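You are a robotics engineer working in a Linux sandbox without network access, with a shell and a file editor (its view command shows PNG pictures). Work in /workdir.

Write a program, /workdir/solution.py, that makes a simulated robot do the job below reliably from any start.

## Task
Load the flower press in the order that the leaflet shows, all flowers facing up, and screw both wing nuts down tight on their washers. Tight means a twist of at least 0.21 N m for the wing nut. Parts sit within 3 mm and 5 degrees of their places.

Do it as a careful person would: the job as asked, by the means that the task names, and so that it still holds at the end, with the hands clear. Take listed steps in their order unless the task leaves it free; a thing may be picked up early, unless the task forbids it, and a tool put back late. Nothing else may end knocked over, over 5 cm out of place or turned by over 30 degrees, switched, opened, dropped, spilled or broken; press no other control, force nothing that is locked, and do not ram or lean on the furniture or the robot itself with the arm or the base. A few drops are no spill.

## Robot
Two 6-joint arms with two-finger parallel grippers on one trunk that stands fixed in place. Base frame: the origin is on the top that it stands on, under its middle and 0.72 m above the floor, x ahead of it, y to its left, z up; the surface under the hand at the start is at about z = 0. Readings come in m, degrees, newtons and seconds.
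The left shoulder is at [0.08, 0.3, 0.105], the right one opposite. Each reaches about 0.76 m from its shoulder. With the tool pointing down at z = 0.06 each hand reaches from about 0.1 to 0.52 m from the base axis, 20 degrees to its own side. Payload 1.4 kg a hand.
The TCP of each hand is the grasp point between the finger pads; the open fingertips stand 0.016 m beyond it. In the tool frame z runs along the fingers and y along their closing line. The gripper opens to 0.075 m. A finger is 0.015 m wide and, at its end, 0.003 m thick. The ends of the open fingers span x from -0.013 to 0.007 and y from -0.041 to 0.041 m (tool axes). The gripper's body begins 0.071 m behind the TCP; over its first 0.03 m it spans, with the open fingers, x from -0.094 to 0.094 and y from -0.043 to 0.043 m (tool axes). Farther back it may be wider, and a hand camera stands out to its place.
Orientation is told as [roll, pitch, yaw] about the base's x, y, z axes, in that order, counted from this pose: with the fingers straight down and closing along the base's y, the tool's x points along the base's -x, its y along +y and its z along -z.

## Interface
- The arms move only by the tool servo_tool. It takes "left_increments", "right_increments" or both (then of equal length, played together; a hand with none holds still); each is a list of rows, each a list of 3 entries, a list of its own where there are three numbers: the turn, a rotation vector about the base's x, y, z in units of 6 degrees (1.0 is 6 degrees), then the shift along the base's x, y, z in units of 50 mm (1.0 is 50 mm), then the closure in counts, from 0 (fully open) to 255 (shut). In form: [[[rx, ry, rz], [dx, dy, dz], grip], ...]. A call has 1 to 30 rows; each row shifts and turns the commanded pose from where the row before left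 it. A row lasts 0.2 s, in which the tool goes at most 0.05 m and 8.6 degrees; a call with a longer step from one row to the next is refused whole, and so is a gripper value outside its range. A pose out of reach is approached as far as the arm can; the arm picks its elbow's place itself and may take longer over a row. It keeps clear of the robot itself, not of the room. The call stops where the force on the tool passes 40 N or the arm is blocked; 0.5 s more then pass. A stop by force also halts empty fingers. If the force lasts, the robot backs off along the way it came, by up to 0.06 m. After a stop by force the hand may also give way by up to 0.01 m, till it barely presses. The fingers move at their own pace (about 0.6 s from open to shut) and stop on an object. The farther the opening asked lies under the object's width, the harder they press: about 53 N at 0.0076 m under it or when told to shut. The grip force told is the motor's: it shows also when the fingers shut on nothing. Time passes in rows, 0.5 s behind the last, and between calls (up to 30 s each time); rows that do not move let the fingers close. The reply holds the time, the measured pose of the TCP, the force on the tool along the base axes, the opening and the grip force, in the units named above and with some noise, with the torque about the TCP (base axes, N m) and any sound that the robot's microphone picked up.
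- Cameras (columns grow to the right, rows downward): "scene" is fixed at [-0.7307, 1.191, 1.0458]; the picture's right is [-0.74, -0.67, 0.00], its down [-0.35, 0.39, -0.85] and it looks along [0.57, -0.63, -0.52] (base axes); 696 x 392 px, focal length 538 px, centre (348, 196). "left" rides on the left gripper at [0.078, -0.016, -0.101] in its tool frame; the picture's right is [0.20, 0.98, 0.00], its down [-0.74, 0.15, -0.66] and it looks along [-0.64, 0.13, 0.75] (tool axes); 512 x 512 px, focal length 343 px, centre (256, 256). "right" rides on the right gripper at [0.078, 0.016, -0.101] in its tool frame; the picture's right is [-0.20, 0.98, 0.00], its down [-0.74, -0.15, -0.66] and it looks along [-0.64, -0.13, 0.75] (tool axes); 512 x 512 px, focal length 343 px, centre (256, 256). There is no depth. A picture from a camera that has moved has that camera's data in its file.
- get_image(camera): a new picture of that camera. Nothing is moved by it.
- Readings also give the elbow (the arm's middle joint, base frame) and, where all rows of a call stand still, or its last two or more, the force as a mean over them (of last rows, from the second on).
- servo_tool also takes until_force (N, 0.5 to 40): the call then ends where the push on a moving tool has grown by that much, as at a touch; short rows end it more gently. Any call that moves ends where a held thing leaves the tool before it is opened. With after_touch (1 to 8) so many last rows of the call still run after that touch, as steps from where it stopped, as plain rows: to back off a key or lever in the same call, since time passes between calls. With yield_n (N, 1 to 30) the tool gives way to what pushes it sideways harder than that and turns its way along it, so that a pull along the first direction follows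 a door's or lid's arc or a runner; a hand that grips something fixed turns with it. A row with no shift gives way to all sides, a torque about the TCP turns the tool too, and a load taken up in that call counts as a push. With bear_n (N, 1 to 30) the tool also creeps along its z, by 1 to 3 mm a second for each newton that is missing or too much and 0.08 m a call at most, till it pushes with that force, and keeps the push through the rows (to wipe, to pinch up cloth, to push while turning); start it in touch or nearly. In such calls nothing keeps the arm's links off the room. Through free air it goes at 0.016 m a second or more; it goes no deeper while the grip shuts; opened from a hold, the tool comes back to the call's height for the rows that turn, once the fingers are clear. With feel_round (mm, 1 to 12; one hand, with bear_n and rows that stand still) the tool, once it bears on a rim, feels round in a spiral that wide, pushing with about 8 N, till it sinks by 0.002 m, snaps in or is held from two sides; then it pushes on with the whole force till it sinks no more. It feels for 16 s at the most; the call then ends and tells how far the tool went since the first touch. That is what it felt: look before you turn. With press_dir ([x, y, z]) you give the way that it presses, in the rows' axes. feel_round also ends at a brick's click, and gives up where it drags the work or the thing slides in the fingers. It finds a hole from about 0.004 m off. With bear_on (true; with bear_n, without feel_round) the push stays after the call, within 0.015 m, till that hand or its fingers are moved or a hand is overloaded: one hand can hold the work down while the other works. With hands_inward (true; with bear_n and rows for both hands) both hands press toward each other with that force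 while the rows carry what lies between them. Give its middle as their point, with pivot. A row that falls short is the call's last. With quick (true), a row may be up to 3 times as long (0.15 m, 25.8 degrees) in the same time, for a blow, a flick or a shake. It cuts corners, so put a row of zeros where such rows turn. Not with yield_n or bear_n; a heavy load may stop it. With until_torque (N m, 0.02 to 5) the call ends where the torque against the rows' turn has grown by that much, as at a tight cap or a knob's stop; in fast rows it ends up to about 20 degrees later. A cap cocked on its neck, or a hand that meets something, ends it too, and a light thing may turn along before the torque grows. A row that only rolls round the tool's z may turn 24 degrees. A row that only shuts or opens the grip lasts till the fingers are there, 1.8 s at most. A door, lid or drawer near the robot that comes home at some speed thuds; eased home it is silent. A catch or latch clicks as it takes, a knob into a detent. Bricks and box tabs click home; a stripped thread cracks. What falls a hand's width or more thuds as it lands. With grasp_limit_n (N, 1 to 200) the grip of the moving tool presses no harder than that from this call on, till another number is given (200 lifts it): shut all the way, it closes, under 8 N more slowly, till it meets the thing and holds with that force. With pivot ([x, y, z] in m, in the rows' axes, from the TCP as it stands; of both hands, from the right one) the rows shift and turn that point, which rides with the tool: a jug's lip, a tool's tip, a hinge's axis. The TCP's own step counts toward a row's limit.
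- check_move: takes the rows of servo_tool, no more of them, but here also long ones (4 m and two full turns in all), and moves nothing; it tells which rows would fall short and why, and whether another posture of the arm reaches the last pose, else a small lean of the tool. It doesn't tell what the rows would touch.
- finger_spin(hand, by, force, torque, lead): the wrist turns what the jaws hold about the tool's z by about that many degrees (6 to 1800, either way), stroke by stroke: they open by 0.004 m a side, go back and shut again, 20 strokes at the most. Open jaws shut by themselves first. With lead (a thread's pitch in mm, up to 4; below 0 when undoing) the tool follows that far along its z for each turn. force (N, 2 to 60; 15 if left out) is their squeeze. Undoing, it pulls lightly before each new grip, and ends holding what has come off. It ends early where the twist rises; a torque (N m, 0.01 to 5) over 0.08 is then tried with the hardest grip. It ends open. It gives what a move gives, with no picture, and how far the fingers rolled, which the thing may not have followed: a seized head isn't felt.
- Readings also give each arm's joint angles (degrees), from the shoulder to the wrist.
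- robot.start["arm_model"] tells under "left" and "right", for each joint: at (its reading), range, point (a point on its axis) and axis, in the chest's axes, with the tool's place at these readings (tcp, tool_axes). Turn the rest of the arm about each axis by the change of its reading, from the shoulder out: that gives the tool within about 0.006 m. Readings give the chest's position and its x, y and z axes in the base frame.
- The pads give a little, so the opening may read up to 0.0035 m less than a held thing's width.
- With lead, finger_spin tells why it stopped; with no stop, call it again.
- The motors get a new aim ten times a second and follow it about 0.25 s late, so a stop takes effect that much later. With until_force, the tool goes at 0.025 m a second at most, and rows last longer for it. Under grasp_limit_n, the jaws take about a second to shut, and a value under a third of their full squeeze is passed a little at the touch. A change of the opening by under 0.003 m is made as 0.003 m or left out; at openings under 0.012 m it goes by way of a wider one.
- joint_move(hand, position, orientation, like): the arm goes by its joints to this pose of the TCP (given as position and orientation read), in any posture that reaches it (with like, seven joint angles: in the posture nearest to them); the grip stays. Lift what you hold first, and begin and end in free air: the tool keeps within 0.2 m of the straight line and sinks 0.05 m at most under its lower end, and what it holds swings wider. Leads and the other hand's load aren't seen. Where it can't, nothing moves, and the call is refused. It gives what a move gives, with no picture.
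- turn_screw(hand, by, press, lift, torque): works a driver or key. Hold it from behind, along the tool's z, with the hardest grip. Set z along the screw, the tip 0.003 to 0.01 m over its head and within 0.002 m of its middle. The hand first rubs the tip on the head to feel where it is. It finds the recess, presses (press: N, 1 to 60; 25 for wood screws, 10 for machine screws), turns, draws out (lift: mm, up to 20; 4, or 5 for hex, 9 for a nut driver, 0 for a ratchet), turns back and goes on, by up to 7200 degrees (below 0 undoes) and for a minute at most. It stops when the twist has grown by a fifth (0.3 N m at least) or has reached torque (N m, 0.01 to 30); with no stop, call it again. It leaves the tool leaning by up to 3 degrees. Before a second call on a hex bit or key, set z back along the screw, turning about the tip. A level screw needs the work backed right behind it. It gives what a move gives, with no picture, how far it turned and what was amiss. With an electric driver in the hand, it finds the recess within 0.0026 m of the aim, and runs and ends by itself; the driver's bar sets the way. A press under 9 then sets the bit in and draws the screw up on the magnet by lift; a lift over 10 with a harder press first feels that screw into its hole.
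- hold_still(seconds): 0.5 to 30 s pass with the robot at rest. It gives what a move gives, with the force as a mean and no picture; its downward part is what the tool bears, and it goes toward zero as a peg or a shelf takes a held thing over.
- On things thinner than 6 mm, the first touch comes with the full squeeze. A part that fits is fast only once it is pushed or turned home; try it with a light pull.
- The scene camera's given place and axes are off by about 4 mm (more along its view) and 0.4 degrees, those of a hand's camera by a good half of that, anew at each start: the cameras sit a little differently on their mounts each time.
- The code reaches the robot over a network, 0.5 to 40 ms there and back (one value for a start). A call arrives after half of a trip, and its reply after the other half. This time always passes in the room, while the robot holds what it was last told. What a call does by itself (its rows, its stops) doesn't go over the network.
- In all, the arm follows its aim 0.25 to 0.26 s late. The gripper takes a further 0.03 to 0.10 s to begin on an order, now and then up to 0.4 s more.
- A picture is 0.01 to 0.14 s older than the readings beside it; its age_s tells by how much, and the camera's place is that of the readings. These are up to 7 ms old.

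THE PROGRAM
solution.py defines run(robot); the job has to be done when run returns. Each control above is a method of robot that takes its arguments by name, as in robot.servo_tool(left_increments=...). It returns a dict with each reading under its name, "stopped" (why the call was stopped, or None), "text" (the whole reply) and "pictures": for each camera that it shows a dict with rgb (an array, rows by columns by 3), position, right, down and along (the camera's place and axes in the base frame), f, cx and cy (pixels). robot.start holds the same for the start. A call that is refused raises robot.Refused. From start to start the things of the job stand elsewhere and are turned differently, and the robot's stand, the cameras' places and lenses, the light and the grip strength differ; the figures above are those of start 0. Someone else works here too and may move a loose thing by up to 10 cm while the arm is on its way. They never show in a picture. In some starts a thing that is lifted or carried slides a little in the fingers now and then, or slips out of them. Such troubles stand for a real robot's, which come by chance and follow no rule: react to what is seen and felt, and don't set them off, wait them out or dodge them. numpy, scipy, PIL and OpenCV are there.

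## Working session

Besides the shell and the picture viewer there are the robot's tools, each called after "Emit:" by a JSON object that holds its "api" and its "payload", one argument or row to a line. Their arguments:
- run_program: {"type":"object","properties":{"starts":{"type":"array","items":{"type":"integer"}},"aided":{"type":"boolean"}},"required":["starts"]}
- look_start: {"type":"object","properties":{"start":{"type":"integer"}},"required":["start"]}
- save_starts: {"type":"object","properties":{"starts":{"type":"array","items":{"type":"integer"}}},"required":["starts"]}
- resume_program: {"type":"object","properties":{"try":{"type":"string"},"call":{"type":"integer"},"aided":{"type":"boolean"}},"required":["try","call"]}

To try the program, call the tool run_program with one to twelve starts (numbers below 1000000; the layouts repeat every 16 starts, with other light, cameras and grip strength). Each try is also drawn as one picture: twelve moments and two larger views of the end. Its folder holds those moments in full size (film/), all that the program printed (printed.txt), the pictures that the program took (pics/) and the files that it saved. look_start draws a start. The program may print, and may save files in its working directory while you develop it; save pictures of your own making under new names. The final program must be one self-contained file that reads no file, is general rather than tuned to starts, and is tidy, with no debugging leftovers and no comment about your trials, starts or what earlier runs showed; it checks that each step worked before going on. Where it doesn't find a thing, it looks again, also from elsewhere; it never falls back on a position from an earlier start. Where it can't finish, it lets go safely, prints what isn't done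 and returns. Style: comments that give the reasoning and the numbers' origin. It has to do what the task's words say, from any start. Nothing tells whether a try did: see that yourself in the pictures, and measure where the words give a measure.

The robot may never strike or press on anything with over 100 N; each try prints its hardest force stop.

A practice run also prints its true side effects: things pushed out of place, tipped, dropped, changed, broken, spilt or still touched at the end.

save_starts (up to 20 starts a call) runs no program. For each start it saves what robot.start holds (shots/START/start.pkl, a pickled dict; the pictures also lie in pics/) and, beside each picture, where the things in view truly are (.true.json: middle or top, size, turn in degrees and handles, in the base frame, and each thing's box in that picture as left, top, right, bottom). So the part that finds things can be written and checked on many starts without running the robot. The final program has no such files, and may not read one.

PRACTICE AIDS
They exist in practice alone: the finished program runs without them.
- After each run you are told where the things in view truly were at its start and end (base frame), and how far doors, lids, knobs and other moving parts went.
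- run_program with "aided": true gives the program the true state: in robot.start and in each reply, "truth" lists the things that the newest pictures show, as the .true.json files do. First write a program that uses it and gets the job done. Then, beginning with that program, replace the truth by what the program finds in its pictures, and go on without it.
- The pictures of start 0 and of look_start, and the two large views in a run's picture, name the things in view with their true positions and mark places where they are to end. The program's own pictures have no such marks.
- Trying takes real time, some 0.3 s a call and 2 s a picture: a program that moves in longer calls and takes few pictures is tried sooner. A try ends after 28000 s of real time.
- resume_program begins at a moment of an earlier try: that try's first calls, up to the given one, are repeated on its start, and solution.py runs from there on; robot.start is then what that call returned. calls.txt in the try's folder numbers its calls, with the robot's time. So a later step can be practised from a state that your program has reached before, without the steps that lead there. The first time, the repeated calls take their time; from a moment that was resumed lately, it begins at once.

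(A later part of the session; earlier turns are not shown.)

View /tmp/s.png

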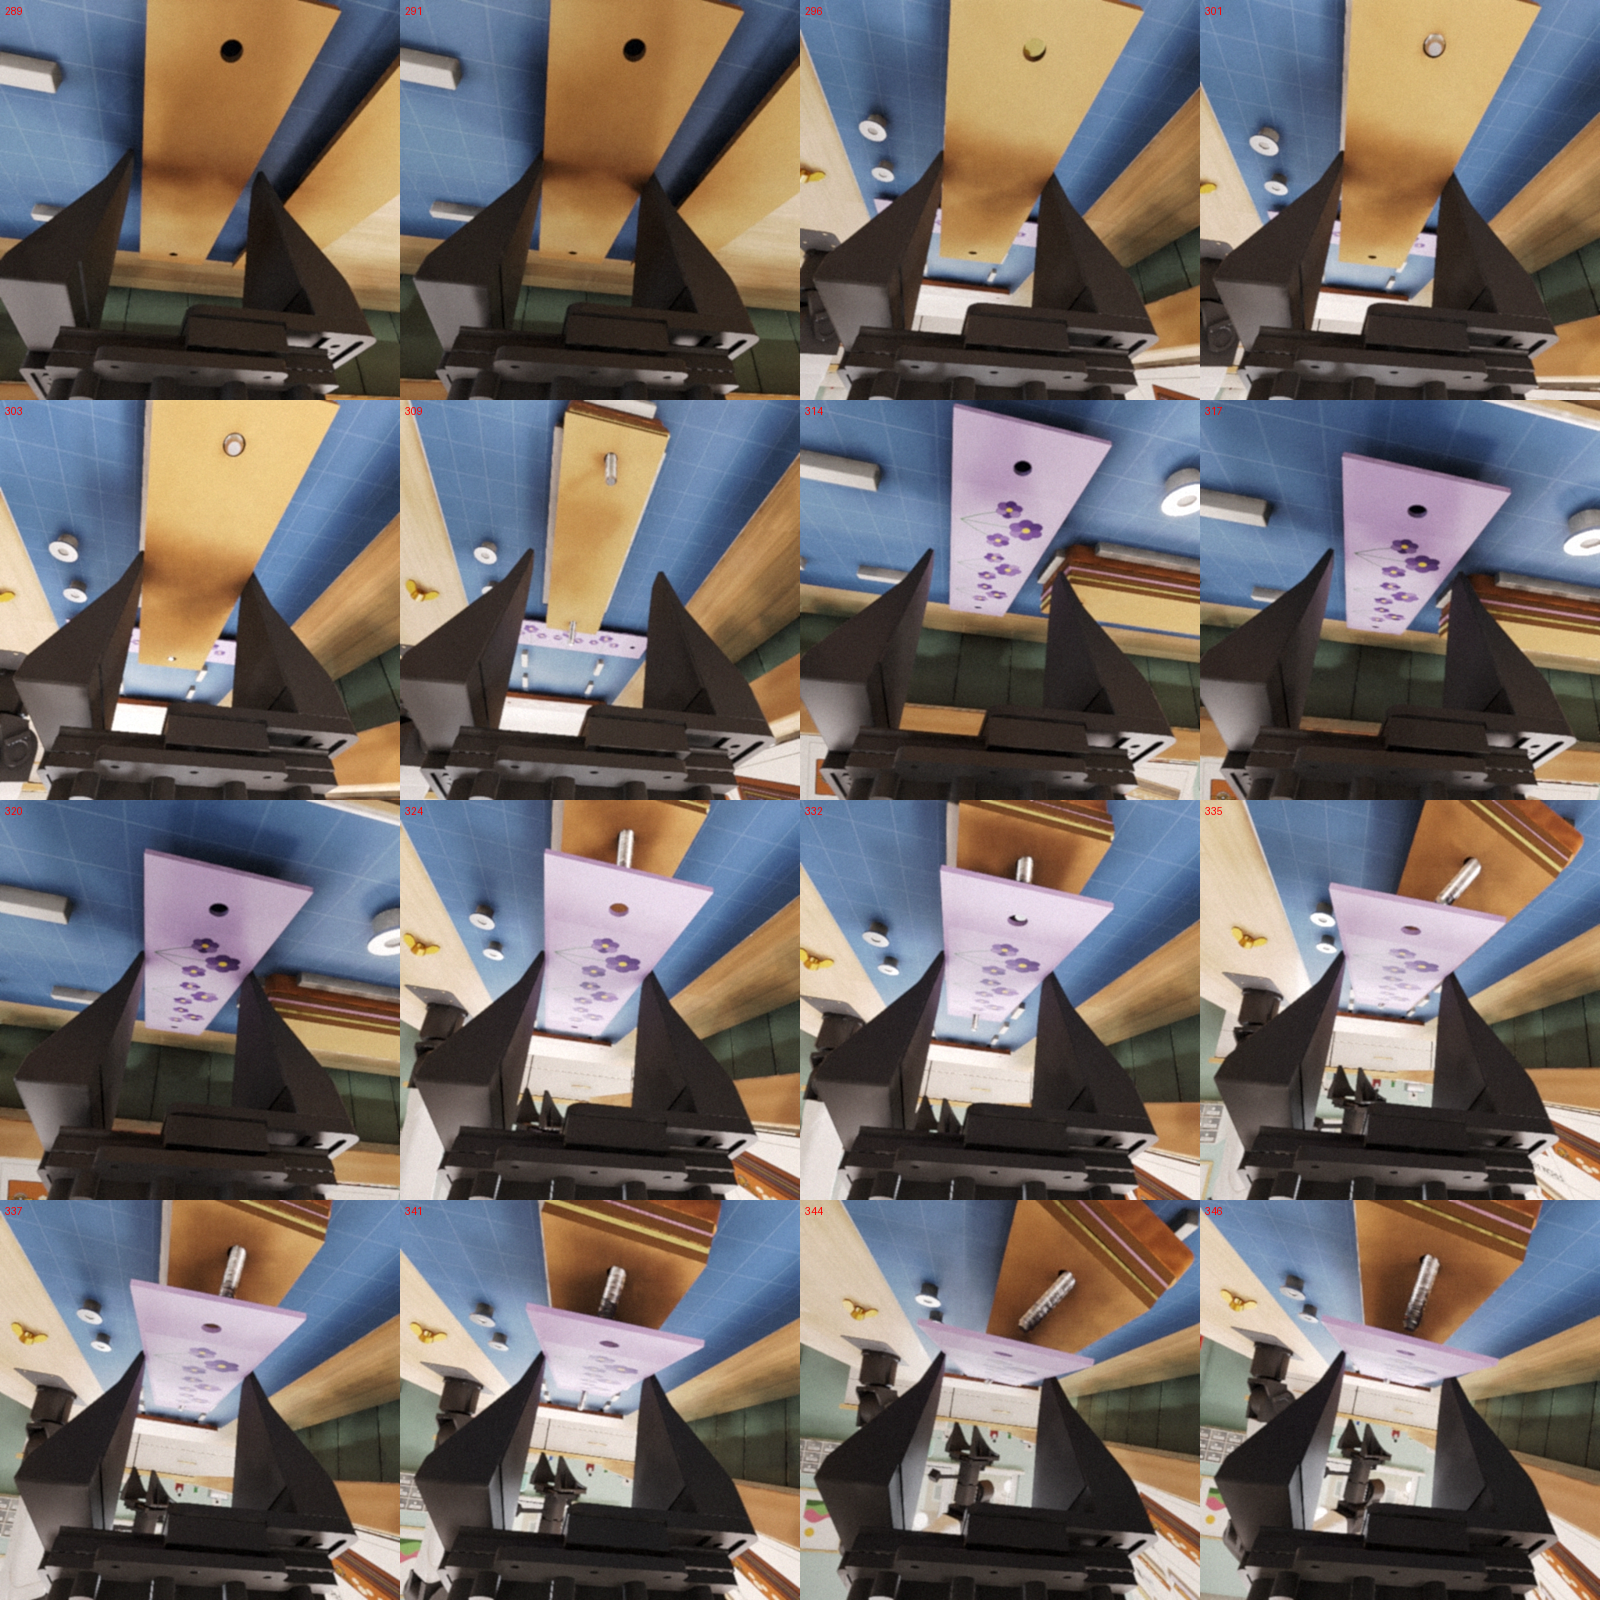

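```bash
cd /workdir/dev; cat p5_parts.py
```

```text
# ---------------------------------------------------------------------------
# The parts, and the ways to take them
# ---------------------------------------------------------------------------

HARDEST = 200                    # as a grip limit, this lifts the limit
OPEN_HAND = hand_points(MAX_OPENING)
FINGER_ROOM = 0.012              # the open fingers stand this much wider than the part


class Grip:
    """A point of a part between the pads, which close along a line of it (both in the part's frame).
    depths: how far the fingertips should reach past the point, and how far they must.
    span: the width there, if it is a place where the part may turn as the fingers close."""

    def __init__(self, part, point, closing, pitch, depths, span=None, roll=0):
        self.part, self.point, self.closing, self.depths = part, point, closing, depths
        self.pitch, self.roll, self.exact = pitch, roll, span is None
        if self.exact:   # the pads give by up to 3.5 mm, and a part that is gripped a little askew reads wider
            self.widths = (part.width - 3.5 * MM, part.width + 2.5 * MM)
            self.opening, self.squeeze = part.width + FINGER_ROOM, part.squeeze
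        else:            # closing hard at once, the fingers would knock it round against the table
            self.widths = (5 * MM, span + 5 * MM)
            self.opening, self.squeeze = span + 9 * MM, 12
        self.hand = hand_points(np.mean(self.widths), self.opening)
        self.tips = self.hand[self.hand[:, 2] > TIP - 2 * MM]

    def tool(self, relief, pose=None, short=0.0):
        """The tool's pose, as deep as the things around allow; None if that is too shallow by more than short."""
        pose = self.part.pose if pose is None else pose
        point, closing, needed = carry(pose, self.point), pose[:3, :3] @ self.closing, self.depths[1]
        if not isinstance(self.part, Strip):   # closing up a slope, a fingertip would pass over the lower side
            closing, needed = unit(closing * [1, 1, 0]), needed + abs(closing[2]) * self.widths[0] / 2
        down = unit(closing[2] * closing - EZ)
        tool = (frame(np.c_[np.cross(closing, down), closing, down], point) @ turn(EX, self.roll)
                @ turn(EY, -self.pitch) @ shift(-TIP_MIDDLE, 0, self.depths[0] - TIP))
        tool = shift(0, 0, max(0, -relief.clearance(tool, self.hand))) @ tool
        return tool if TIP - carry(inverse(tool), point)[2] > needed - short else None


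class Part:
    """A loose part. pose is where it was last seen; in_hand is its pose in the tool's frame."""
    # How far off a pose may be when it is looked at again (degrees, metres), for the fits.
    spread = (2, 3, 3, 4 * MM, 4 * MM, 3 * MM)
    reaches = (10, 6, 4, 2.5, 1.5)
    slip = (3, 4, 3, 3 * MM, 3 * MM, 3 * MM)   # likewise, in the hand
    sure = True                      # whether its sighting leaves no doubt that it is there

    def __init__(self, name, shape, width, squeeze, holes):
        self.name, self.shape = name, shape
        self.width, self.squeeze = width, squeeze   # between the fingers, and their force in N
        self.holes = np.array(holes, float)         # where the bolts enter it
        self.pose = self.in_hand = self.grip = self.support = self.merit = None

    def seen(self, fit, view):
        """Takes a fit as its pose. Its merit is the greater, the more of it showed and the nearer."""
        self.pose, self.support = fit.pose, fit.support
        self.merit = fit.support ** 2 * fit.count / np.linalg.norm(fit.pose[:3, 3] - view.eye)
        return self

    def corners(self, pose=None):
        return carry(self.pose if pose is None else pose, np.vstack(self.shape.pieces))

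    def is_at(self, pose):
        """Whether something seen at this pose is this same part."""
        return np.linalg.norm(pose[:2, 3] - self.pose[:2, 3]) < 0.018

    def underside(self, pose):
        return self.corners(pose)

    def resting(self, pose, relief, gap=0.0):
        """The pose raised or lowered till the part is gap above what lies under it."""
        points = self.underside(pose)
        return shift(0, 0, gap - (points[:, 2] - relief.under(points)).min()) @ pose

    def refit(self, views, spread=None):
        """The best fit within a centimetre or so of where it was last seen."""
        guesses = [shift(x * MM, y * MM, 0) @ self.pose for x in (0, -6, 6) for y in (0, -6, 6)]
        return best_fit(self.shape, guesses, views, spread or self.spread, self.reaches, 0.55)


class Strip(Part):
    """A pad, a blotter or the lid. It is held by its long edges, so nothing touches the flowers."""
    FACE = np.array([[x, y, 0] for x in np.arange(-99, 100, 3) for y in np.arange(-26, 27, 4)
                     if np.hypot(abs(x) - HOLE_SPAN / MM, y) > 8]) * MM   # points all over it, except at the holes

    def __init__(self, name):
        # The sheets get the gentlest grips that keep them from turning in the fingers, far too little to buckle them.
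        kinds = {"pad": (SHEET, 0.054, 0.004, 8), "lid": (BOARD, 0.056, 0.010, HARDEST)}
        shape, width, self.thickness, squeeze = kinds.get(name, (SHEET, 0.054, 0.002, 5))
        super().__init__(name, shape, width, squeeze, [[x, 0, -self.thickness] for x in (-HOLE_SPAN, HOLE_SPAN)])

    def is_at(self, pose):
        seen = inverse(self.pose) @ pose
        return abs(seen[0, 3]) < 0.1 and abs(seen[1, 3]) < 0.025 and abs(seen[1, 0]) < 0.2

    def underside(self, pose):
        return carry(pose, self.FACE - self.thickness * EZ)

    def lies_on(self, pose):
        """Whether some of it is above a strip at that pose."""
        points = carry(inverse(pose) @ self.pose, self.FACE)
        above = points[(np.abs(points[:, :2]) < [HALF_LENGTH, 0.028]).all(1), 2]
        return len(above) > 5 and above.mean() > 0

    def grips(self):
        """Near its middle, so that it hangs level, and with both holes in the camera's view.
        The first ones bring it onto the press the way round that the leaflet draws."""
        depths = (min(self.thickness + 3 * MM, 10 * MM), 0.0)
        return [Grip(self, way * x * EX, way * EY, pitch, depths) for way in (1, -1)
                for pitch in (15, 28, 0) for x in (-0.018, 0.0, -0.036, 0.018)]


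class Washer(Part):
    spread = (1, 1, 0, 3 * MM, 3 * MM, 0.2 * MM)   # it lies flat, at a height that is known
    reaches = (6, 4, 2.5, 1.5)
    slip = (4, 4, 0, 2 * MM, 2 * MM, MM)
    thickness = WASHER_THICKNESS

    def __init__(self):
        super().__init__("washer", WASHER, 0.018, HARDEST, [[0, 0, -WASHER_THICKNESS]])

    def underside(self, pose):
        return carry(pose, np.vstack(WASHER_FACES))

    def grips(self):
        return [Grip(self, np.zeros(3), self.pose[:3, :3].T @ turn(EZ, yaw)[:3, 1], pitch, (3.2 * MM, 0.0))
                for pitch in (0, 20, 40, -25) for yaw in (-90, 90, -60, 60, -120, 120, -30, 30, 0, -150, 150, 180)]


class LeaningWasher(Washer):
    """A washer that has caught on a bolt's tip or fallen against it, with its low edge on the lid."""
    spread = (8, 8, 8, 2 * MM, 2 * MM, MM)
    # The ways in which it can: its tilt, and the millimetres from the bolt's axis to its middle.
    STANCES = ((30, 2), (30, 8), (45, 2), (45, 5), (60, 3), (75, 3.5), (88, 4.6))

    def __init__(self):
        super().__init__()
        self.shape = WHOLE_WASHER

    @property
    def level(self):
        """The direction of its level diameter."""
        return unit(np.cross(self.pose[:3, 2], EZ))

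    def grips(self):
        return [Grip(self, np.zeros(3), way * self.pose[:3, :3].T @ self.level, pitch, (3.2 * MM, 0.0))
                for pitch in (0, 20, -20) for way in (1, -1)]


class Nut(Part):
    """A wing nut. It is handled by the tips of its wings, and by its hub where they can't be reached."""
    TILTS = (117, 97, 133, 149)      # of its bore: lying on the flat, or partly on the mat's edge
    spread = (1.5, 1.5, 6, 3 * MM, 3 * MM, 0.3 * MM)   # one picture can't tell how far off so small a thing is
    ROUGH = (6, 6, 6, 3 * MM, 3 * MM, 2 * MM)          # while it isn't known how it lies
    reaches = (6, 4, 4, 2.5, 1.5)
    slip = (6, 2, 2, 0.5 * MM, 2 * MM, 2 * MM)

    def __init__(self):
        super().__init__("wing nut", NUT, 2 * WING_TIP[0], HARDEST, [[0, 0, 0]])
        self.free_twists = []        # what the wrist felt while the nut still ran freely on its bolt
        self.tight = False

    @property
    def tilt(self):
        return angle_between(self.pose[:3, 2], EZ)

    @property
    def wings(self):
        return heading(self.pose[:3, 0])

    @property
    def threaded(self):
        """Whether it has been run so far down a bolt that it can't have come off."""
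        return len(self.free_twists) > 3 and self.pose[2, 3] < BOLT_TOP - 3.5 * MM

    def wing_grips(self, pitches):
        """The fingertips stay 5 mm above its seat, so that they clear the washer."""
        return [Grip(self, WING_TIP[1] * EZ, way * EX, pitch, (WING_TIP[1] - 5 * MM, 0.5 * MM))
                for pitch in pitches for way in (1, -1)]

    def useful_grips(self, pose):
        """The grips by which it can be screwed on, or else stood up, from this pose.
        For that, the hand leans as far toward the wings as the table allows. On the raised lid it can lean the
        other way by 45 degrees (fingers' backs down) or 60 (camera down). From the tilt that is left, the
        nut falls onto its seat by itself if that is under 47 degrees; 35 leaves a margin."""
        tilt, grips = angle_between(pose[:3, 2], EZ), []
        if tilt < 20:
            return self.wing_grips([0])
        for grip in self.wing_grips((40, 35, 30, 25, 20, -30, -25, -20, -15, -10)):
            camera_side = np.cross(pose[:3, :3] @ grip.closing, -EZ) @ pose[:3, 2]
            left = tilt - abs(grip.pitch) - (45 if grip.pitch > 0 else 60)
            if camera_side * grip.pitch > 0 and left < 36:
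                grips.append((abs(left - 22), grip))
        return [grip for _, grip in sorted(grips, key=lambda entry: entry[0])]

    def grips(self):
        """Any grip that will do to move it, the most upright first. Close to the robot itself,
        there may be room for the hand only if it leans sideways."""
        across = self.pose[:3, :3].T @ unit(np.cross(EZ, self.pose[:3, 0]))
        along = self.pose[:3, :3].T @ unit(self.pose[:3, 0] * [1, 1, 0])
        leans = [(pitch, 0) for pitch in range(-35, 46, 5)]
        leans += [(pitch, roll) for pitch in range(-24, 25, 12) for roll in (-20, -12, 12, 20)]
        for pitch, roll in sorted(leans, key=lambda lean: abs(lean[0]) + 2 * abs(lean[1])):
            yield from self.wing_grips([pitch]) * (roll == 0)
            for skew in (0, 0.2, -0.2, 0.4, -0.4, 0.6, -0.6):
                yield from (Grip(self, 5 * MM * EZ, way * unit(across + skew * along), pitch, (5 * MM, -MM),
                                 (15.5 + 14 * abs(skew)) * MM, roll) for way in (1, -1))
```

```bash
cd /workdir/dev; sed -n 1,449p p4_arm.py
```

```text
# ---------------------------------------------------------------------------
# The arms
# ---------------------------------------------------------------------------

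class Trouble(Exception):
    """A step has failed in a way that its own retries could not put right."""


class OutOfReach(Trouble):
    """An arm's joints, or the robot's own body, bar a move."""


class Lost(Trouble):
    """A part is not where it was believed to be, in the hand or on the table."""

    def __init__(self, part, what):
        super().__init__(f"the {part.name} {what}")
        self.part = part


FAILURES = (Trouble, np.linalg.LinAlgError)   # the latter from a picture that leaves a fit undetermined
MAX_OPENING = 0.075
JOINT_MARGIN = 3.0               # degrees
CARRY_HEIGHT = 0.095             # of the TCP: a held part then clears the bolts by 20 mm
HOVER = 0.020                    # the last look before a grip is taken from this far above it
CLEAR_OF_MAST = 0.18             # from this x on, in the base frame, the hand may stand at any yaw
UPRIGHT_REACH = 0.38             # farther from the shoulder, the wrist can't keep the hand upright
FOLDED_REACH = 0.15              # nearer to it, the hand's camera may meet the upper arm
BODY_ROW = 385                   # from this row on, a hand's camera sees the gripper's body
TURNING = [0, 1, 3, 4, 5, 6]     # the third of the seven listed joints is a dummy
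# How far each joint usually stays behind its aim through friction, in degrees.
STICTION = np.radians([0.06, 0.18, 0.16, 0.42, 0.46, 0.58])
WRIST = np.arange(6) > 2
# The left hand camera in its tool's frame, as the pictures tell it; the right one is its mirror image.
LEFT_CAMERA = frame(np.array([[0.2028, -0.7385, -0.6430], [0.9792, 0.1530, 0.1332], [0.0, -0.6566, 0.7542]]),
                    [0.0782, -0.0162, -0.1010])

# What stands between the motors' readings and the true pose: usual value and spread of each figure.
OFFSET, PLAY, SAG, MOUNT, FOOT = (slice(6 * k, 6 * k + 6) for k in range(5))
FAULT_MEAN = np.r_[np.zeros(6),                                        # the joints' zeros
                   np.radians([-0.12, -0.04, 0, -0.04, -0.05, -0.08]),  # slack in the gears
                   np.radians([0, 1.6, 0, 5.5, 6.5, 0]),                # sag, per metre of lever
                   np.zeros(6),                                        # the camera on its mount
                   np.radians([0, -0.9, 0]), 0, 0, 0]                  # the arm's foot against the mat
FAULT_SPREAD = np.r_[np.radians([2.0, 2.0, 2.5, 3.0, 3.0, 4.0]), np.radians([0.04] * 6),
                     np.radians([0.01, 1.5, 2.0, 2.0, 2.0, 2.0]), np.radians([0.25] * 3), [0.05 * MM] * 3,
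                     np.radians([0.5, 0.5, 2.0]), 0.025, 0.025, 0.006]
UNEXPLAINED = np.r_[np.radians([0.12] * 3), [0.4 * MM] * 3]   # what these figures leave over


class Kinematics:
    """One arm's joints as the robot describes them, in the base frame."""

    def __init__(self, model, chest):
        self.rest = np.radians(np.array(model["at"])[TURNING])
        self.limits = np.radians(np.array(model["range"])[TURNING])
        self.limits[2, 0] = np.radians(32)   # with the elbow straighter than this, the hand wobbles
        self.points = carry(chest, np.array(model["point"])[TURNING])
        self.axes = unit(np.array(model["axis"])[TURNING] @ chest[:3, :3].T)
        self.tool = chest @ frame(Rotation.from_matrix(np.array(model["tool_axes"]).T).as_matrix(), model["tcp"])

    @staticmethod
    def chain(points, axes, angles):
        """Turns each joint by its angle. Returns the last link's motion and the moved joints."""
        motion, new_points, new_axes = np.eye(4), [], []
        for point, axis, angle in zip(points, axes, angles):
            new_points.append(motion[:3, :3] @ point + motion[:3, 3])
            new_axes.append(motion[:3, :3] @ axis)
            rot = rotation(axis * angle)
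            motion = motion @ frame(rot, point - rot @ point)
        return motion, np.array(new_points), np.array(new_axes)

    def forward(self, joints):
        motion, points, axes = self.chain(self.points, self.axes, joints - self.rest)
        return motion @ self.tool, points, axes

    @staticmethod
    def jacobian(points, axes, pivot):
        return np.c_[axes, np.cross(axes, pivot - points)].T

    def solve(self, goal, seed):
        """The joint angles for a pose, in the posture of seed, and whether they reach it."""
        joints = seed.copy()
        scale = np.r_[[0.2] * 3, 1, 1, 1]
        for _ in range(60):
            tool, points, axes = self.forward(joints)
            miss = twist_between(tool, goal) * scale
            if np.linalg.norm(miss) < 0.05 * MM:
                break
            jac = self.jacobian(points, axes, tool[:3, 3]) * scale[:, None]
            step = np.linalg.solve(jac.T @ jac + 1e-5 * np.eye(6), jac.T @ miss)
            joints += step / max(1.0, np.abs(step).max() / 0.35)
        joints[5] = wrap(joints[5], 2 * np.pi)
        return joints, np.linalg.norm(miss) < MM

    def slack(self, joints):
        """Degrees to the nearest joint limit."""
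        return np.degrees(np.minimum(joints - self.limits[:, 0], self.limits[:, 1] - joints).min())


class Arm:
    """One arm, driven in true poses in the mat's frame. Every picture of the grid is a measurement
    of where the hand really is; from these it keeps learning how the readings err."""

    def __init__(self, robot, hand, mat):
        self.robot, self.hand = robot, hand
        self.side = 1 if hand == "left" else -1
        self.to_mat = inverse(mat)
        start = robot.start
        self.kin = Kinematics(start["arm_model"][hand],
                              frame(np.array(start["chest axes"]).T, start["chest position"]))
        mirror = np.diag([1.0, self.side, 1.0, 1.0])
        self.mount = mirror @ LEFT_CAMERA @ np.diag([self.side, 1.0, 1.0, 1.0])
        self.faults = FAULT_MEAN.copy()
        self.fixes = []              # the measurements so far
        self.last_fix = None         # (told pose, what the model left unexplained there)
        self.seen_mount = self.mount # the mount as the fingertips in the pictures show it
        self.tip_views = []
        self.grip = 0
        self.load = None             # the part in the hand
        self.barred = []             # the poses at which it has run into something
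        self.play = np.zeros(6)      # on which side of its slack each joint lies, -1 to 1
        self.told = None
        self.take(start)
        self.aim = self.told         # the commanded pose

    # -- readings ------------------------------------------------------------

    def take(self, reply):
        told = frame(Rotation.from_euler("xyz", reply[self.hand + "_orientation"], degrees=True).as_matrix()
                     @ FINGERS_DOWN, reply[self.hand + "_position"])
        joints = np.radians(np.array(reply[self.hand + "_joint angles"])[TURNING])
        if self.told is not None:
            moved = joints - self.joints
            if np.abs(moved).max() < np.radians(3):   # the pose is told more finely than the angles
                moved = np.linalg.solve(self.jacobian(), twist_between(self.told, told))
            self.play = np.clip(self.play + moved / np.radians(0.15), -1, 1)
        self.told, self.joints = told, joints
        self.opening = reply[self.hand + "_gripper_width"]
        self.squeeze = reply[self.hand + "_finger_force"]
        debug_force(self, reply)
        self.torque = self.to_mat[:3, :3] @ reply[self.hand + "_wrist_torque"]
        return reply

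    def distance(self, spot):
        """From the shoulder's upright axis."""
        return np.linalg.norm((carry(self.to_mat, self.kin.points[0]) - spot)[:2])

    def jacobian(self):
        return self.kin.jacobian(*self.kin.forward(self.joints)[1:], self.told[:3, 3])

    # -- from readings to true poses -----------------------------------------

    def posture(self, joints, play):
        """The joints' places and axes, and the levers on which the arm's weight acts at them."""
        tool, points, axes = self.kin.forward(joints)
        hand = (points[5] + tool[:3, 3]) / 2
        weights_at = np.array([hand, 0.3 * points[2] + 0.35 * (points[3] + hand), (points[3] + hand) / 2,
                               hand, hand, hand])
        return points, axes, (np.cross(weights_at - points, -EZ) * axes).sum(1), play

    def distortion(self, posture):
        """The motion that takes a told pose to the true one, and the true joints."""
        points, axes, levers, play = posture
        errors = self.faults[OFFSET] + self.faults[PLAY] * play + self.faults[SAG] * levers
        motion, points, axes = self.kin.chain(points, axes, errors)
        foot = self.to_mat @ twisted(self.faults[FOOT], self.kin.points[0])
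        return foot @ motion, carry(foot, points), axes @ foot[:3, :3].T

    @property
    def base(self):
        """The robot's base frame. In the start's posture a hand's reading is true to 2 mm or so,
        while the scene camera has placed the mat only to a centimetre."""
        told = self.kin.forward(self.kin.rest)[0]
        true = self.distortion(self.posture(self.kin.rest, np.zeros(6)))[0] @ told
        return shift((true - self.to_mat @ told)[:2, 3], 0) @ self.to_mat

    @property
    def camera(self):
        """The camera's true pose in the tool's frame."""
        return twisted(self.faults[MOUNT], TIP * EZ) @ self.seen_mount

    def refit(self):
        """Gauss-Newton on all measurements, the newer ones counting more."""
        for _ in range(4 if len(self.fixes) < 4 else 1):
            normal = np.diag(FAULT_SPREAD ** -2.0)
            slope = normal @ (FAULT_MEAN - self.faults)
            for age, (told, posture, seen, information) in enumerate(reversed(self.fixes[-60:])):
                motion, points, axes = self.distortion(posture)
                camera = motion @ told @ self.camera
                joints = self.kin.jacobian(points, axes, camera[:3, 3])
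                foot = twist_moved(camera[:3, 3] - points[0]) @ np.kron(np.eye(2), self.to_mat[:3, :3])
                tool = motion @ told
                mount = twist_moved(camera[:3, 3] - carry(tool, TIP * EZ)) @ np.kron(np.eye(2), tool[:3, :3])
                jac = np.hstack([joints, joints * posture[3], joints * posture[2], mount, foot])
                miss = twist_between(camera, seen)
                weight = information / (1 + age / 15)
                if len(self.fixes) > 4:
                    weight = weight / (1 + miss @ information @ miss / 40)
                normal += jac.T @ weight @ jac
                slope += jac.T @ weight @ miss
            self.faults = self.faults + np.linalg.solve(normal, slope)

    def find_fingertips(self, picture):
        """The camera sits up to 5 mm off its told place. The open fingertips in its pictures show
        where; several pictures are used, since a dark background can hide a dark finger."""
        view = View(picture)
        view.pose = self.mount
        self.tip_views.append(view)
        steps = np.arange(-5, 5.1, 2.5) * MM   # close enough for one of them to catch both fingers
        guesses = [shift(self.mount[:3, :3] @ [x, y, z]) for x in steps for y in steps for z in (-3.5 * MM, 3.5 * MM)]
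        fit = best_fit(finger_shape(self.opening, [(0, 2)]), guesses, self.tip_views,
                       [0, 0, 0.3] + [5 * MM] * 3, (8, 5, 3, 2, 1.5, 1.5),
                       ignore=lambda points, *_: points[:, 2] < points[:, 2].max() - 8 * MM)
        debug('tips', sp(fit.pose), round(fit.support, 2))
        self.seen_mount = inverse(fit.pose) @ self.mount

    def correction(self, told):
        """Close to where the last picture was taken, what the model left over there still applies."""
        if self.last_fix is None:
            return np.eye(4)
        there, leftover, pivot = self.last_fix
        away = twist_between(there, told)
        share = np.exp(-np.sum(away[3:] ** 2) / 0.08 ** 2 - np.sum(away[:3] ** 2) / np.radians(50) ** 2)
        return twisted(leftover * share, pivot)

    @property
    def pose(self):
        """The tool's true pose now."""
        return self.correction(self.told) @ self.distortion(self.posture(self.joints, self.play))[0] @ self.told

    def told_for(self, goal, seed=None):
        """The reading at which the tool truly is at goal, its joint angles, and if it is in reach."""
        told = self.told @ inverse(self.pose) @ goal
        joints = seed = self.joints if seed is None else seed
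        for _ in range(3):
            joints, reached = self.kin.solve(told, joints)
            play = np.clip(self.play + (joints - seed) / np.radians(0.15), -1, 1)
            told = inverse(self.correction(told) @ self.distortion(self.posture(joints, play))[0]) @ goal
        return told, joints, reached

    def room(self, goal):
        """Degrees to the nearest joint limit at goal; negative if it is out of reach."""
        _, joints, reached = self.told_for(goal)
        return self.kin.slack(joints) if reached else -90.0

    def look(self, afresh=False):
        """A new picture, with its true pose if enough of the grid shows in it. With afresh, the pose
        is found without trusting the model, which needs the kit as it is laid out at first."""
        picture = self.robot.get_image(camera=self.hand)["pictures"][self.hand]
        if len(self.tip_views) < 5 and self.opening > MAX_OPENING - MM:
            self.find_fingertips(picture)
        view = View(picture)
        told = view.told @ inverse(self.mount)
        posture = self.posture(self.joints, self.play)
        view.tool = self.correction(told) @ self.distortion(posture)[0] @ told
        view.pose = view.tool @ self.camera
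        view.clear &= ~grown(finger_shape(self.opening).mask(view, view.tool), 3)
        view.clear[BODY_ROW:] = False
        grid = GridLines(view)
        if afresh:
            found = grid.search(view.pose)
            found = found and grid.right_square(found[0])
        else:
            found = grid.fit(view.pose) or len(grid.pixels) > 800 and grid.search(view.pose)
        if found:
            seen, information = found
            view.surprise = twist_between(view.pose, seen)
            self.fixes.append((told, posture, seen,
                               np.linalg.inv(np.linalg.inv(information) + np.diag(UNEXPLAINED ** 2))))
            self.refit()
            expected = self.distortion(posture)[0] @ told @ self.camera
            # Where little of the grid shows, the model has its say in the directions that it leaves open.
            prior = np.diag((2 * UNEXPLAINED) ** -2.0)
            leftover = np.linalg.solve(information + prior, information @ twist_between(expected, seen))
            self.last_fix = (told, leftover, expected[:3, 3])
            view.pose = twisted(leftover, expected[:3, 3]) @ expected
            view.tool = view.pose @ inverse(self.camera)
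        return view

    # -- motion --------------------------------------------------------------

    def row(self, before, aim):
        step = twist_between(before, aim)
        return [(np.degrees(step[:3]) / 6).tolist(), (step[3:] / 0.05).tolist(), self.grip]

    def play_rows(self, aims, **options):
        rows = [self.row(*pair) for pair in zip([self.aim] + aims, aims)]
        try:
            reply = self.take(self.robot.servo_tool(**{self.hand + "_increments": rows}, **options))
        except self.robot.Refused as refusal:
            raise Trouble(f"a move of the {self.hand} arm was refused: {refusal}") from refusal
        short = "out of reach" in reply["text"]
        self.aim = self.told if reply["stopped"] or short else aims[-1]
        if short and apart(self.told, aims[-1]) > 0.02:
            raise OutOfReach(f"the {self.hand} arm cannot follow its path")
        return reply["stopped"]

    @property
    def holds(self):
        return self.squeeze > 1.0 and self.opening > 3 * MM

    def send(self, aims, **options):
        """Plays a list of aims (told poses) as rows. Returns why it stopped early, or None."""
        steps = [(before, aim, twist_between(before, aim)) for before, aim in zip([self.aim] + aims, aims)]
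        aims = [between(before, aim, share) for before, aim, step in steps for share in np.linspace(0, 1, 2 + int(
            max(np.linalg.norm(step[:3]) / np.radians(8.5), np.linalg.norm(step[3:]) / 0.049)))[1:]]
        for first in range(0, len(aims), 30):
            stopped = self.play_rows(aims[first:first + 30], **options)
            if self.load and (stopped or not self.holds):
                self.play_rows([self.aim] * 4)   # empty fingers go on closing
                if not self.holds:
                    part, self.load = self.load, None
                    part.pose = self.pose @ part.in_hand
                    raise Lost(part, f"has slipped out of the {self.hand} hand")
            if stopped:
                return stopped
        return None

    def line_to(self, aim, joints, pace):
        """Aims along a straight line, easing in and out, with the wrist turning the way its range allows."""
        start, by_joints = self.aim, np.degrees((joints - self.joints)[[0, 5]] @ self.kin.axes[[0, 5], 2])
        yaw = by_joints + wrap(tool_yaw(aim) - tool_yaw(start) - by_joints)
        lean = rotation_vector((turn(EZ, yaw) @ start)[:3, :3].T @ aim[:3, :3])
        way = aim[:3, 3] - start[:3, 3]
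        span = max(np.linalg.norm(way) / min(pace * 0.2, 0.045), (abs(yaw) + np.degrees(np.linalg.norm(lean))) / 8)
        count = int(np.ceil(span - 1e-6))
        shares = np.r_[0.5, np.ones(count - 1), 0.5] if count > 1 else np.ones(1)
        return [shift(way * share) @ turn(EZ, yaw * share, start[:3, 3]) @ start @ frame(rotation(lean * share))
                for share in np.cumsum(shares) / shares.sum()]

    def move(self, goal, pace=0.2, rest=1, **options):
        """Straight to a true pose at pace m/s."""
        told, joints, reached = self.told_for(goal)
        if not reached or self.kin.slack(joints) < 0:
            raise OutOfReach(f"the {self.hand} hand does not reach {np.round(goal[:3, 3], 3)}")
        return self.steer(told, joints, pace, rest, **options)

    def steer(self, told, joints, pace, rest, **options):
        """Straight to a told pose. Each joint is aimed past its goal by what friction will keep it
        behind, which brings the hand within a millimetre or two."""
        jac = self.kin.jacobian(*self.kin.forward(joints)[1:], told[:3, 3])
        wanted = joints - self.joints
        if np.abs(wanted).max() < np.radians(3):
            wanted = np.linalg.solve(jac, twist_between(self.told, told))
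        # A wrist joint that sticks can't make a very small step: the first three joints make up for it.
        idle = WRIST & (np.abs(wanted) < STICTION / 2)
        change = np.where(idle, -wanted, 0)
        change[:3] = -np.linalg.solve(jac[3:, :3], jac[3:] @ change)
        behind = np.clip(np.linalg.solve(self.jacobian(), twist_between(self.told, self.aim)), -0.01, 0.01)
        kept = np.where(WRIST, 0.5 * idle, 0.55 ** len(self.line_to(told, joints, pace)))
        lead = np.clip((wanted + change) * np.where(WRIST, 2, 0.35), -STICTION, STICTION) + kept * behind
        aim = twisted(jac @ (change + lead), told[:3, 3]) @ told
        stopped = self.send(self.line_to(aim, joints, pace) + [aim] * rest, **options)
        if stopped and not options:
            self.barred.append(self.pose)
            raise Trouble(f"the {self.hand} arm was stopped: {stopped}")
        if not stopped:
            # The robot's record of its aim drifts from ours, by some hundredths of a millimetre a call.
            drift = np.clip(twist_between(self.told, told) / 4, -UNEXPLAINED, UNEXPLAINED)
            self.aim = twisted(-drift, aim[:3, 3]) @ aim
        return stopped

    def settle(self, goal, points=TIP * EZ, level=0.5 * MM, height=0.8 * MM, tries=12):
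        """Every move scatters by about 0.7 mm, so try again until the given points of the tool are
        within level of their goal sideways and within height of it vertically."""
        for attempt in range(tries):
            off = np.atleast_2d(carry(self.pose, points) - carry(goal, points))
            miss = max(np.linalg.norm(off[:, :2], axis=1).max() / level, np.abs(off[:, 2]).max() / height)
            if miss < 1 + 0.05 * attempt:
                return
            self.move(goal, 0.05)

    def follow(self, goals, **options):
        """Through a chain of true poses, one to a row, with leads as in move."""
        aims, before, lead = [], self.joints, np.zeros(6)
        for goal in goals:
            told, joints, _ = self.told_for(goal, before)
            lead = np.clip(lead + 2 * (joints - before), -STICTION, STICTION)
            jac = self.kin.jacobian(*self.kin.forward(joints)[1:], told[:3, 3])
            aims.append(twisted(jac @ lead, told[:3, 3]) @ told)
            before = joints
        return self.send(aims, **options)

    def over(self, pose):
        """The pose from which the hand goes down to a pose: at carrying height and about upright, clear
        of the robot's mast, and nearer to the shoulder if the wrist can't stay upright so far out."""
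        pitch = np.clip(np.degrees(np.arctan2(-pose[2, 0], -pose[2, 2])), -10, 30)
        lean, height = tool_pose(np.zeros(3), tool_yaw(pose), pitch), max(CARRY_HEIGHT, pose[2, 3])
        if self.load:
            height = max(height, BOLT_TOP + 0.016 - self.load.corners(lean @ self.load.in_hand)[:, 2].min())
        spot = carry(inverse(self.to_mat), pose[:3, 3])
        spot[0] = max(spot[0], CLEAR_OF_MAST)
        out = (spot - self.kin.points[0]) * [1, 1, 0]
        poses = [shift(carry(self.to_mat, spot - back * unit(out))[:2], height) @ lean
                 for back in np.arange(0, max(np.linalg.norm(out) - 0.3, MM), 0.03)]
        return next((over for over in poses if self.room(over) > JOINT_MARGIN), poses[0])

    def way_up(self, pose):
        """The poses by which the hand leaves a pose: first straight up, if it is to go sideways or right itself."""
        over = self.over(pose)
        aside = apart(shift(0, 0, over[2, 3] - pose[2, 3]) @ pose, over) > 0.012
        return [shift(0, 0, HOVER) @ pose] * bool(aside and pose[2, 3] < CARRY_HEIGHT - HOVER) + [over]

    def rise(self, tries=5):
        way = self.way_up(self.pose)
        try:
            for pose in way if apart(self.pose, way[-1]) > 8 * MM else ():
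                self.move(pose, 0.1, rest=0)
        except OutOfReach:
            if not tries:
                raise
            debug('EASING')
            # Stretched or folded too far for the straight way, it first eases toward the middle of its reach.
            out = (self.told[:3, 3] - self.kin.points[0]) * [1, 1, 0]
            self.send([shift(0.01 * unit(out * (0.25 - np.linalg.norm(out))) + 5 * MM * EZ) @ self.told] * 2)
            self.rise(tries - 1)

    def travel(self, goal):
        """Up, across and down to goal."""
        if apart(shift(0, 0, goal[2, 3] - self.pose[2, 3]) @ self.pose, goal) > 0.012:
            self.rise()
            over = self.over(goal)
            if apart(over, goal) > 8 * MM:
                self.move(over, rest=0)
        self.move(goal, 0.1 if goal[2, 3] < CARRY_HEIGHT - 5 * MM else 0.2)

    def swing(self, degrees):
        """To the posture that it had at the start, swung outward about the shoulder."""
        joints = self.kin.rest + np.radians(degrees * self.side * np.sign(self.kin.axes[0, 2])) * np.eye(6)[0]
        told = self.kin.forward(joints)[0]
        if apart(self.told, told) > 0.01:
            self.steer(told, joints, 0.2, 0)

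    def follows(self, poses):
        """Whether the robot itself finds the way through these poses clear of its own body."""
        aims = [self.aim] + [self.told_for(pose)[0] for pose in self.way_up(self.pose) + poses]
        rows = [self.row(*pair) for pair in zip(aims, aims[1:])]
        return "fall short" not in self.robot.check_move(**{self.hand + "_increments": rows})["text"]

    def aim_opening(self, opening):
        """Sets the opening that the fingers go to during the next rows."""
        self.grip = int(round(np.clip(255 * (1 - opening / MAX_OPENING), 0, 255)))

    def set_opening(self, opening, **options):
        self.aim_opening(opening)
        return self.send([self.aim], **options)
```

```bash
cd /workdir; ls -d runs/*/ | wc -l; ls runs/*/debug.txt | wc -l; ls runs/*/debug.txt | tail -5; f=$(ls runs/*/debug.txt | tail -1); grep -n -E "^.{0,12}(grip |gripped|closed|track|entered|DONE)" $f | head -40 | cut -c1-200
```

```text
165
103
runs/058_start215/debug.txt
runs/059_start215/debug.txt
runs/060_start215/debug.txt
runs/060_start218/debug.txt
runs/061_start218/debug.txt
60:[22 #77] grip left pad True 15 0 0 [-19.46 145.15  28.38] 38 0.002
63:[24 #84] closed 0.0538 7.0 [ 1.8 -0.3  2.3]
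64:[25 #85] gripped [ 0.01 -0.32  0.2   0.31 -0.33 -0.1 ] 0.63 [  -0.3  -165.48    0.69  -18.81    0.06   13.02]
71:[27 #100] grip left pad True 15 0 0 [-26.78 153.    28.4 ] 36 0.002
74:[29 #107] closed 0.0535 11.9 [ 3.7 -2.7  1.3]
75:[30 #108] gripped [ 0.22 -0.54  0.4   0.5  -0.88  0.14] 0.64 [  -0.1  -165.26    0.03  -15.8     0.02   13.56]
76:[31 #112] track [  0.06   0.2  -89.65   1.31   1.8   75.66] slip [-0.03  0.13 -0.1  -0.1  -0.03 -0.19] 0.6 0.6
78:[32 #117] track [  0.19  -0.45 -89.48   0.95  -0.57  63.48] slip [ 0.31  0.06 -0.02 -0.   -0.04  0.01] 0.59 0.58
80:[32 #117] entered [ 0.23 -0.82  0.12 -0.8 ] [0.32 0.7 ]
82:[34 #122] track [ -0.07   0.01 -89.2    1.37   0.3   70.92] slip [-0.16 -0.   -0.05  0.05 -0.   -0.03] 0.63 0.62
84:[35 #125] track [ -1.41  -3.09 -89.35   1.42  -0.1   59.67] slip [ 0.88 -2.52 -0.01  0.04 -0.09  0.36] 0.55 0.22
86:[35 #125] entered [ 0.35 -1.1   0.06 -0.85] [-7.42  0.79]
88:[37 #130] track [ -0.88   0.41 -89.16   0.72   0.33  72.1 ] slip [-0.87 -0.2   0.   -0.1   0.09  0.23] 0.61 0.6
90:[38 #133] track [ -1.93  -2.05 -88.53   3.01   0.25  60.02] slip [ 0.06 -2.72 -0.    0.02 -0.01  0.53] 0.57 0.21
92:[38 #133] entered [ 0.49 -0.21  2.61  0.06] [-6.58  0.64]
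94:[40 #138] track [ -0.69   0.13 -89.19   0.55   0.03  71.63] slip [-0.56 -0.    0.01 -0.19  0.05  0.19] 0.62 0.61
96:[41 #143] track [ -1.33   1.37 -89.59   0.68   0.49  60.53] slip [-1.58  0.08  0.05 -0.13  0.06  0.63] 0.53 0.51
98:[41 #143] entered [-0.57  0.13 -1.33  0.21] [-2.88 -3.11]
101:[42 #150] DONE laying the pad 190.8
102:[42 #151] grip left pink blotter True 28 0 0 [ -22.81 -226.73   27.38] 13 0.002
105:[44 #158] closed 0.0535 7.5 [ 1.3 -4.5  1.3]
106:[45 #159] gripped [-0.23 -0.01  0.43  0.16 -0.97  0.16] 0.68 [  -0.61 -152.29    0.15  -15.34    0.14   19.25]
107:[46 #164] track [  0.04   0.1  -90.28  -0.43   1.28  73.17] slip [ 0.    0.05 -0.02 -0.04 -0.   -0.07] 0.59 0.59
109:[47 #170] track [ -0.21   0.07 -90.37  -0.18   0.17  55.92] slip [-0.   -0.08 -0.03  0.01 -0.05  0.1 ] 0.55 0.55
111:[47 #170] entered [-0.18  0.16 -0.59  0.16] [-5.2 -5. ]
114:[48 #177] DONE laying the pink blotter 220.2
115:[48 #178] grip left pad True 15 0 0 [-19.83 227.34  28.06] 33 0.002
118:[50 #184] closed 0.0538 6.9 [3.3 1.7 4.2]
119:[51 #185] gripped [-0.05  0.12 -0.09  0.08  0.63 -0.1 ] 0.63 [   0.22 -164.95   -0.37  -15.63   -0.07   13.41]
121:[52 #191] track [  0.     3.23   0.38  -0.18 149.23  36.42] slip [ 0.08  2.92  0.1   0.06  0.02 -3.24] 0.64 0.34
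125:[53 #198] grip left pad True 15 0 0 [-19.46 148.    28.93] 38 0.002
128:[55 #205] closed 0.0538 6.5 [-3.6  2.3  0.8]
129:[56 #206] gripped [-0.16  0.1   0.04  0.18 -0.11 -0.2 ] 0.64 [  -0.41 -165.06   -0.16  -15.98    0.06   13.41]
130:[57 #210] track [ -0.06   0.13 -90.81   0.2    0.31  76.54] slip [-0.3  -0.06 -0.07 -0.11 -0.02  0.06] 0.59 0.6
132:[58 #215] track [ -1.13  -0.66 -90.45   0.28  -0.5   60.1 ] slip [-0.26 -1.2   0.06 -0.2   0.01  0.39] 0.56 0.54
134:[58 #215] entered [ 0.3  -0.38  1.11 -0.34] [-4.59 -1.61]
135:[59 #217] track [ -0.05  -0.09 -90.72  -0.16   0.16  57.73] slip [ 0.06 -0.12 -0.    0.08 -0.01  0.12] 0.57 0.57
137:[59 #217] entered [0.24 0.41 0.36 0.45] [-5.34 -5.21]
140:[60 #224] DONE laying the pad 273.2
141:[60 #226] grip right yellow blotter True 15 0 0 [ -20.09 -309.06   28.29] 35 0.002
```

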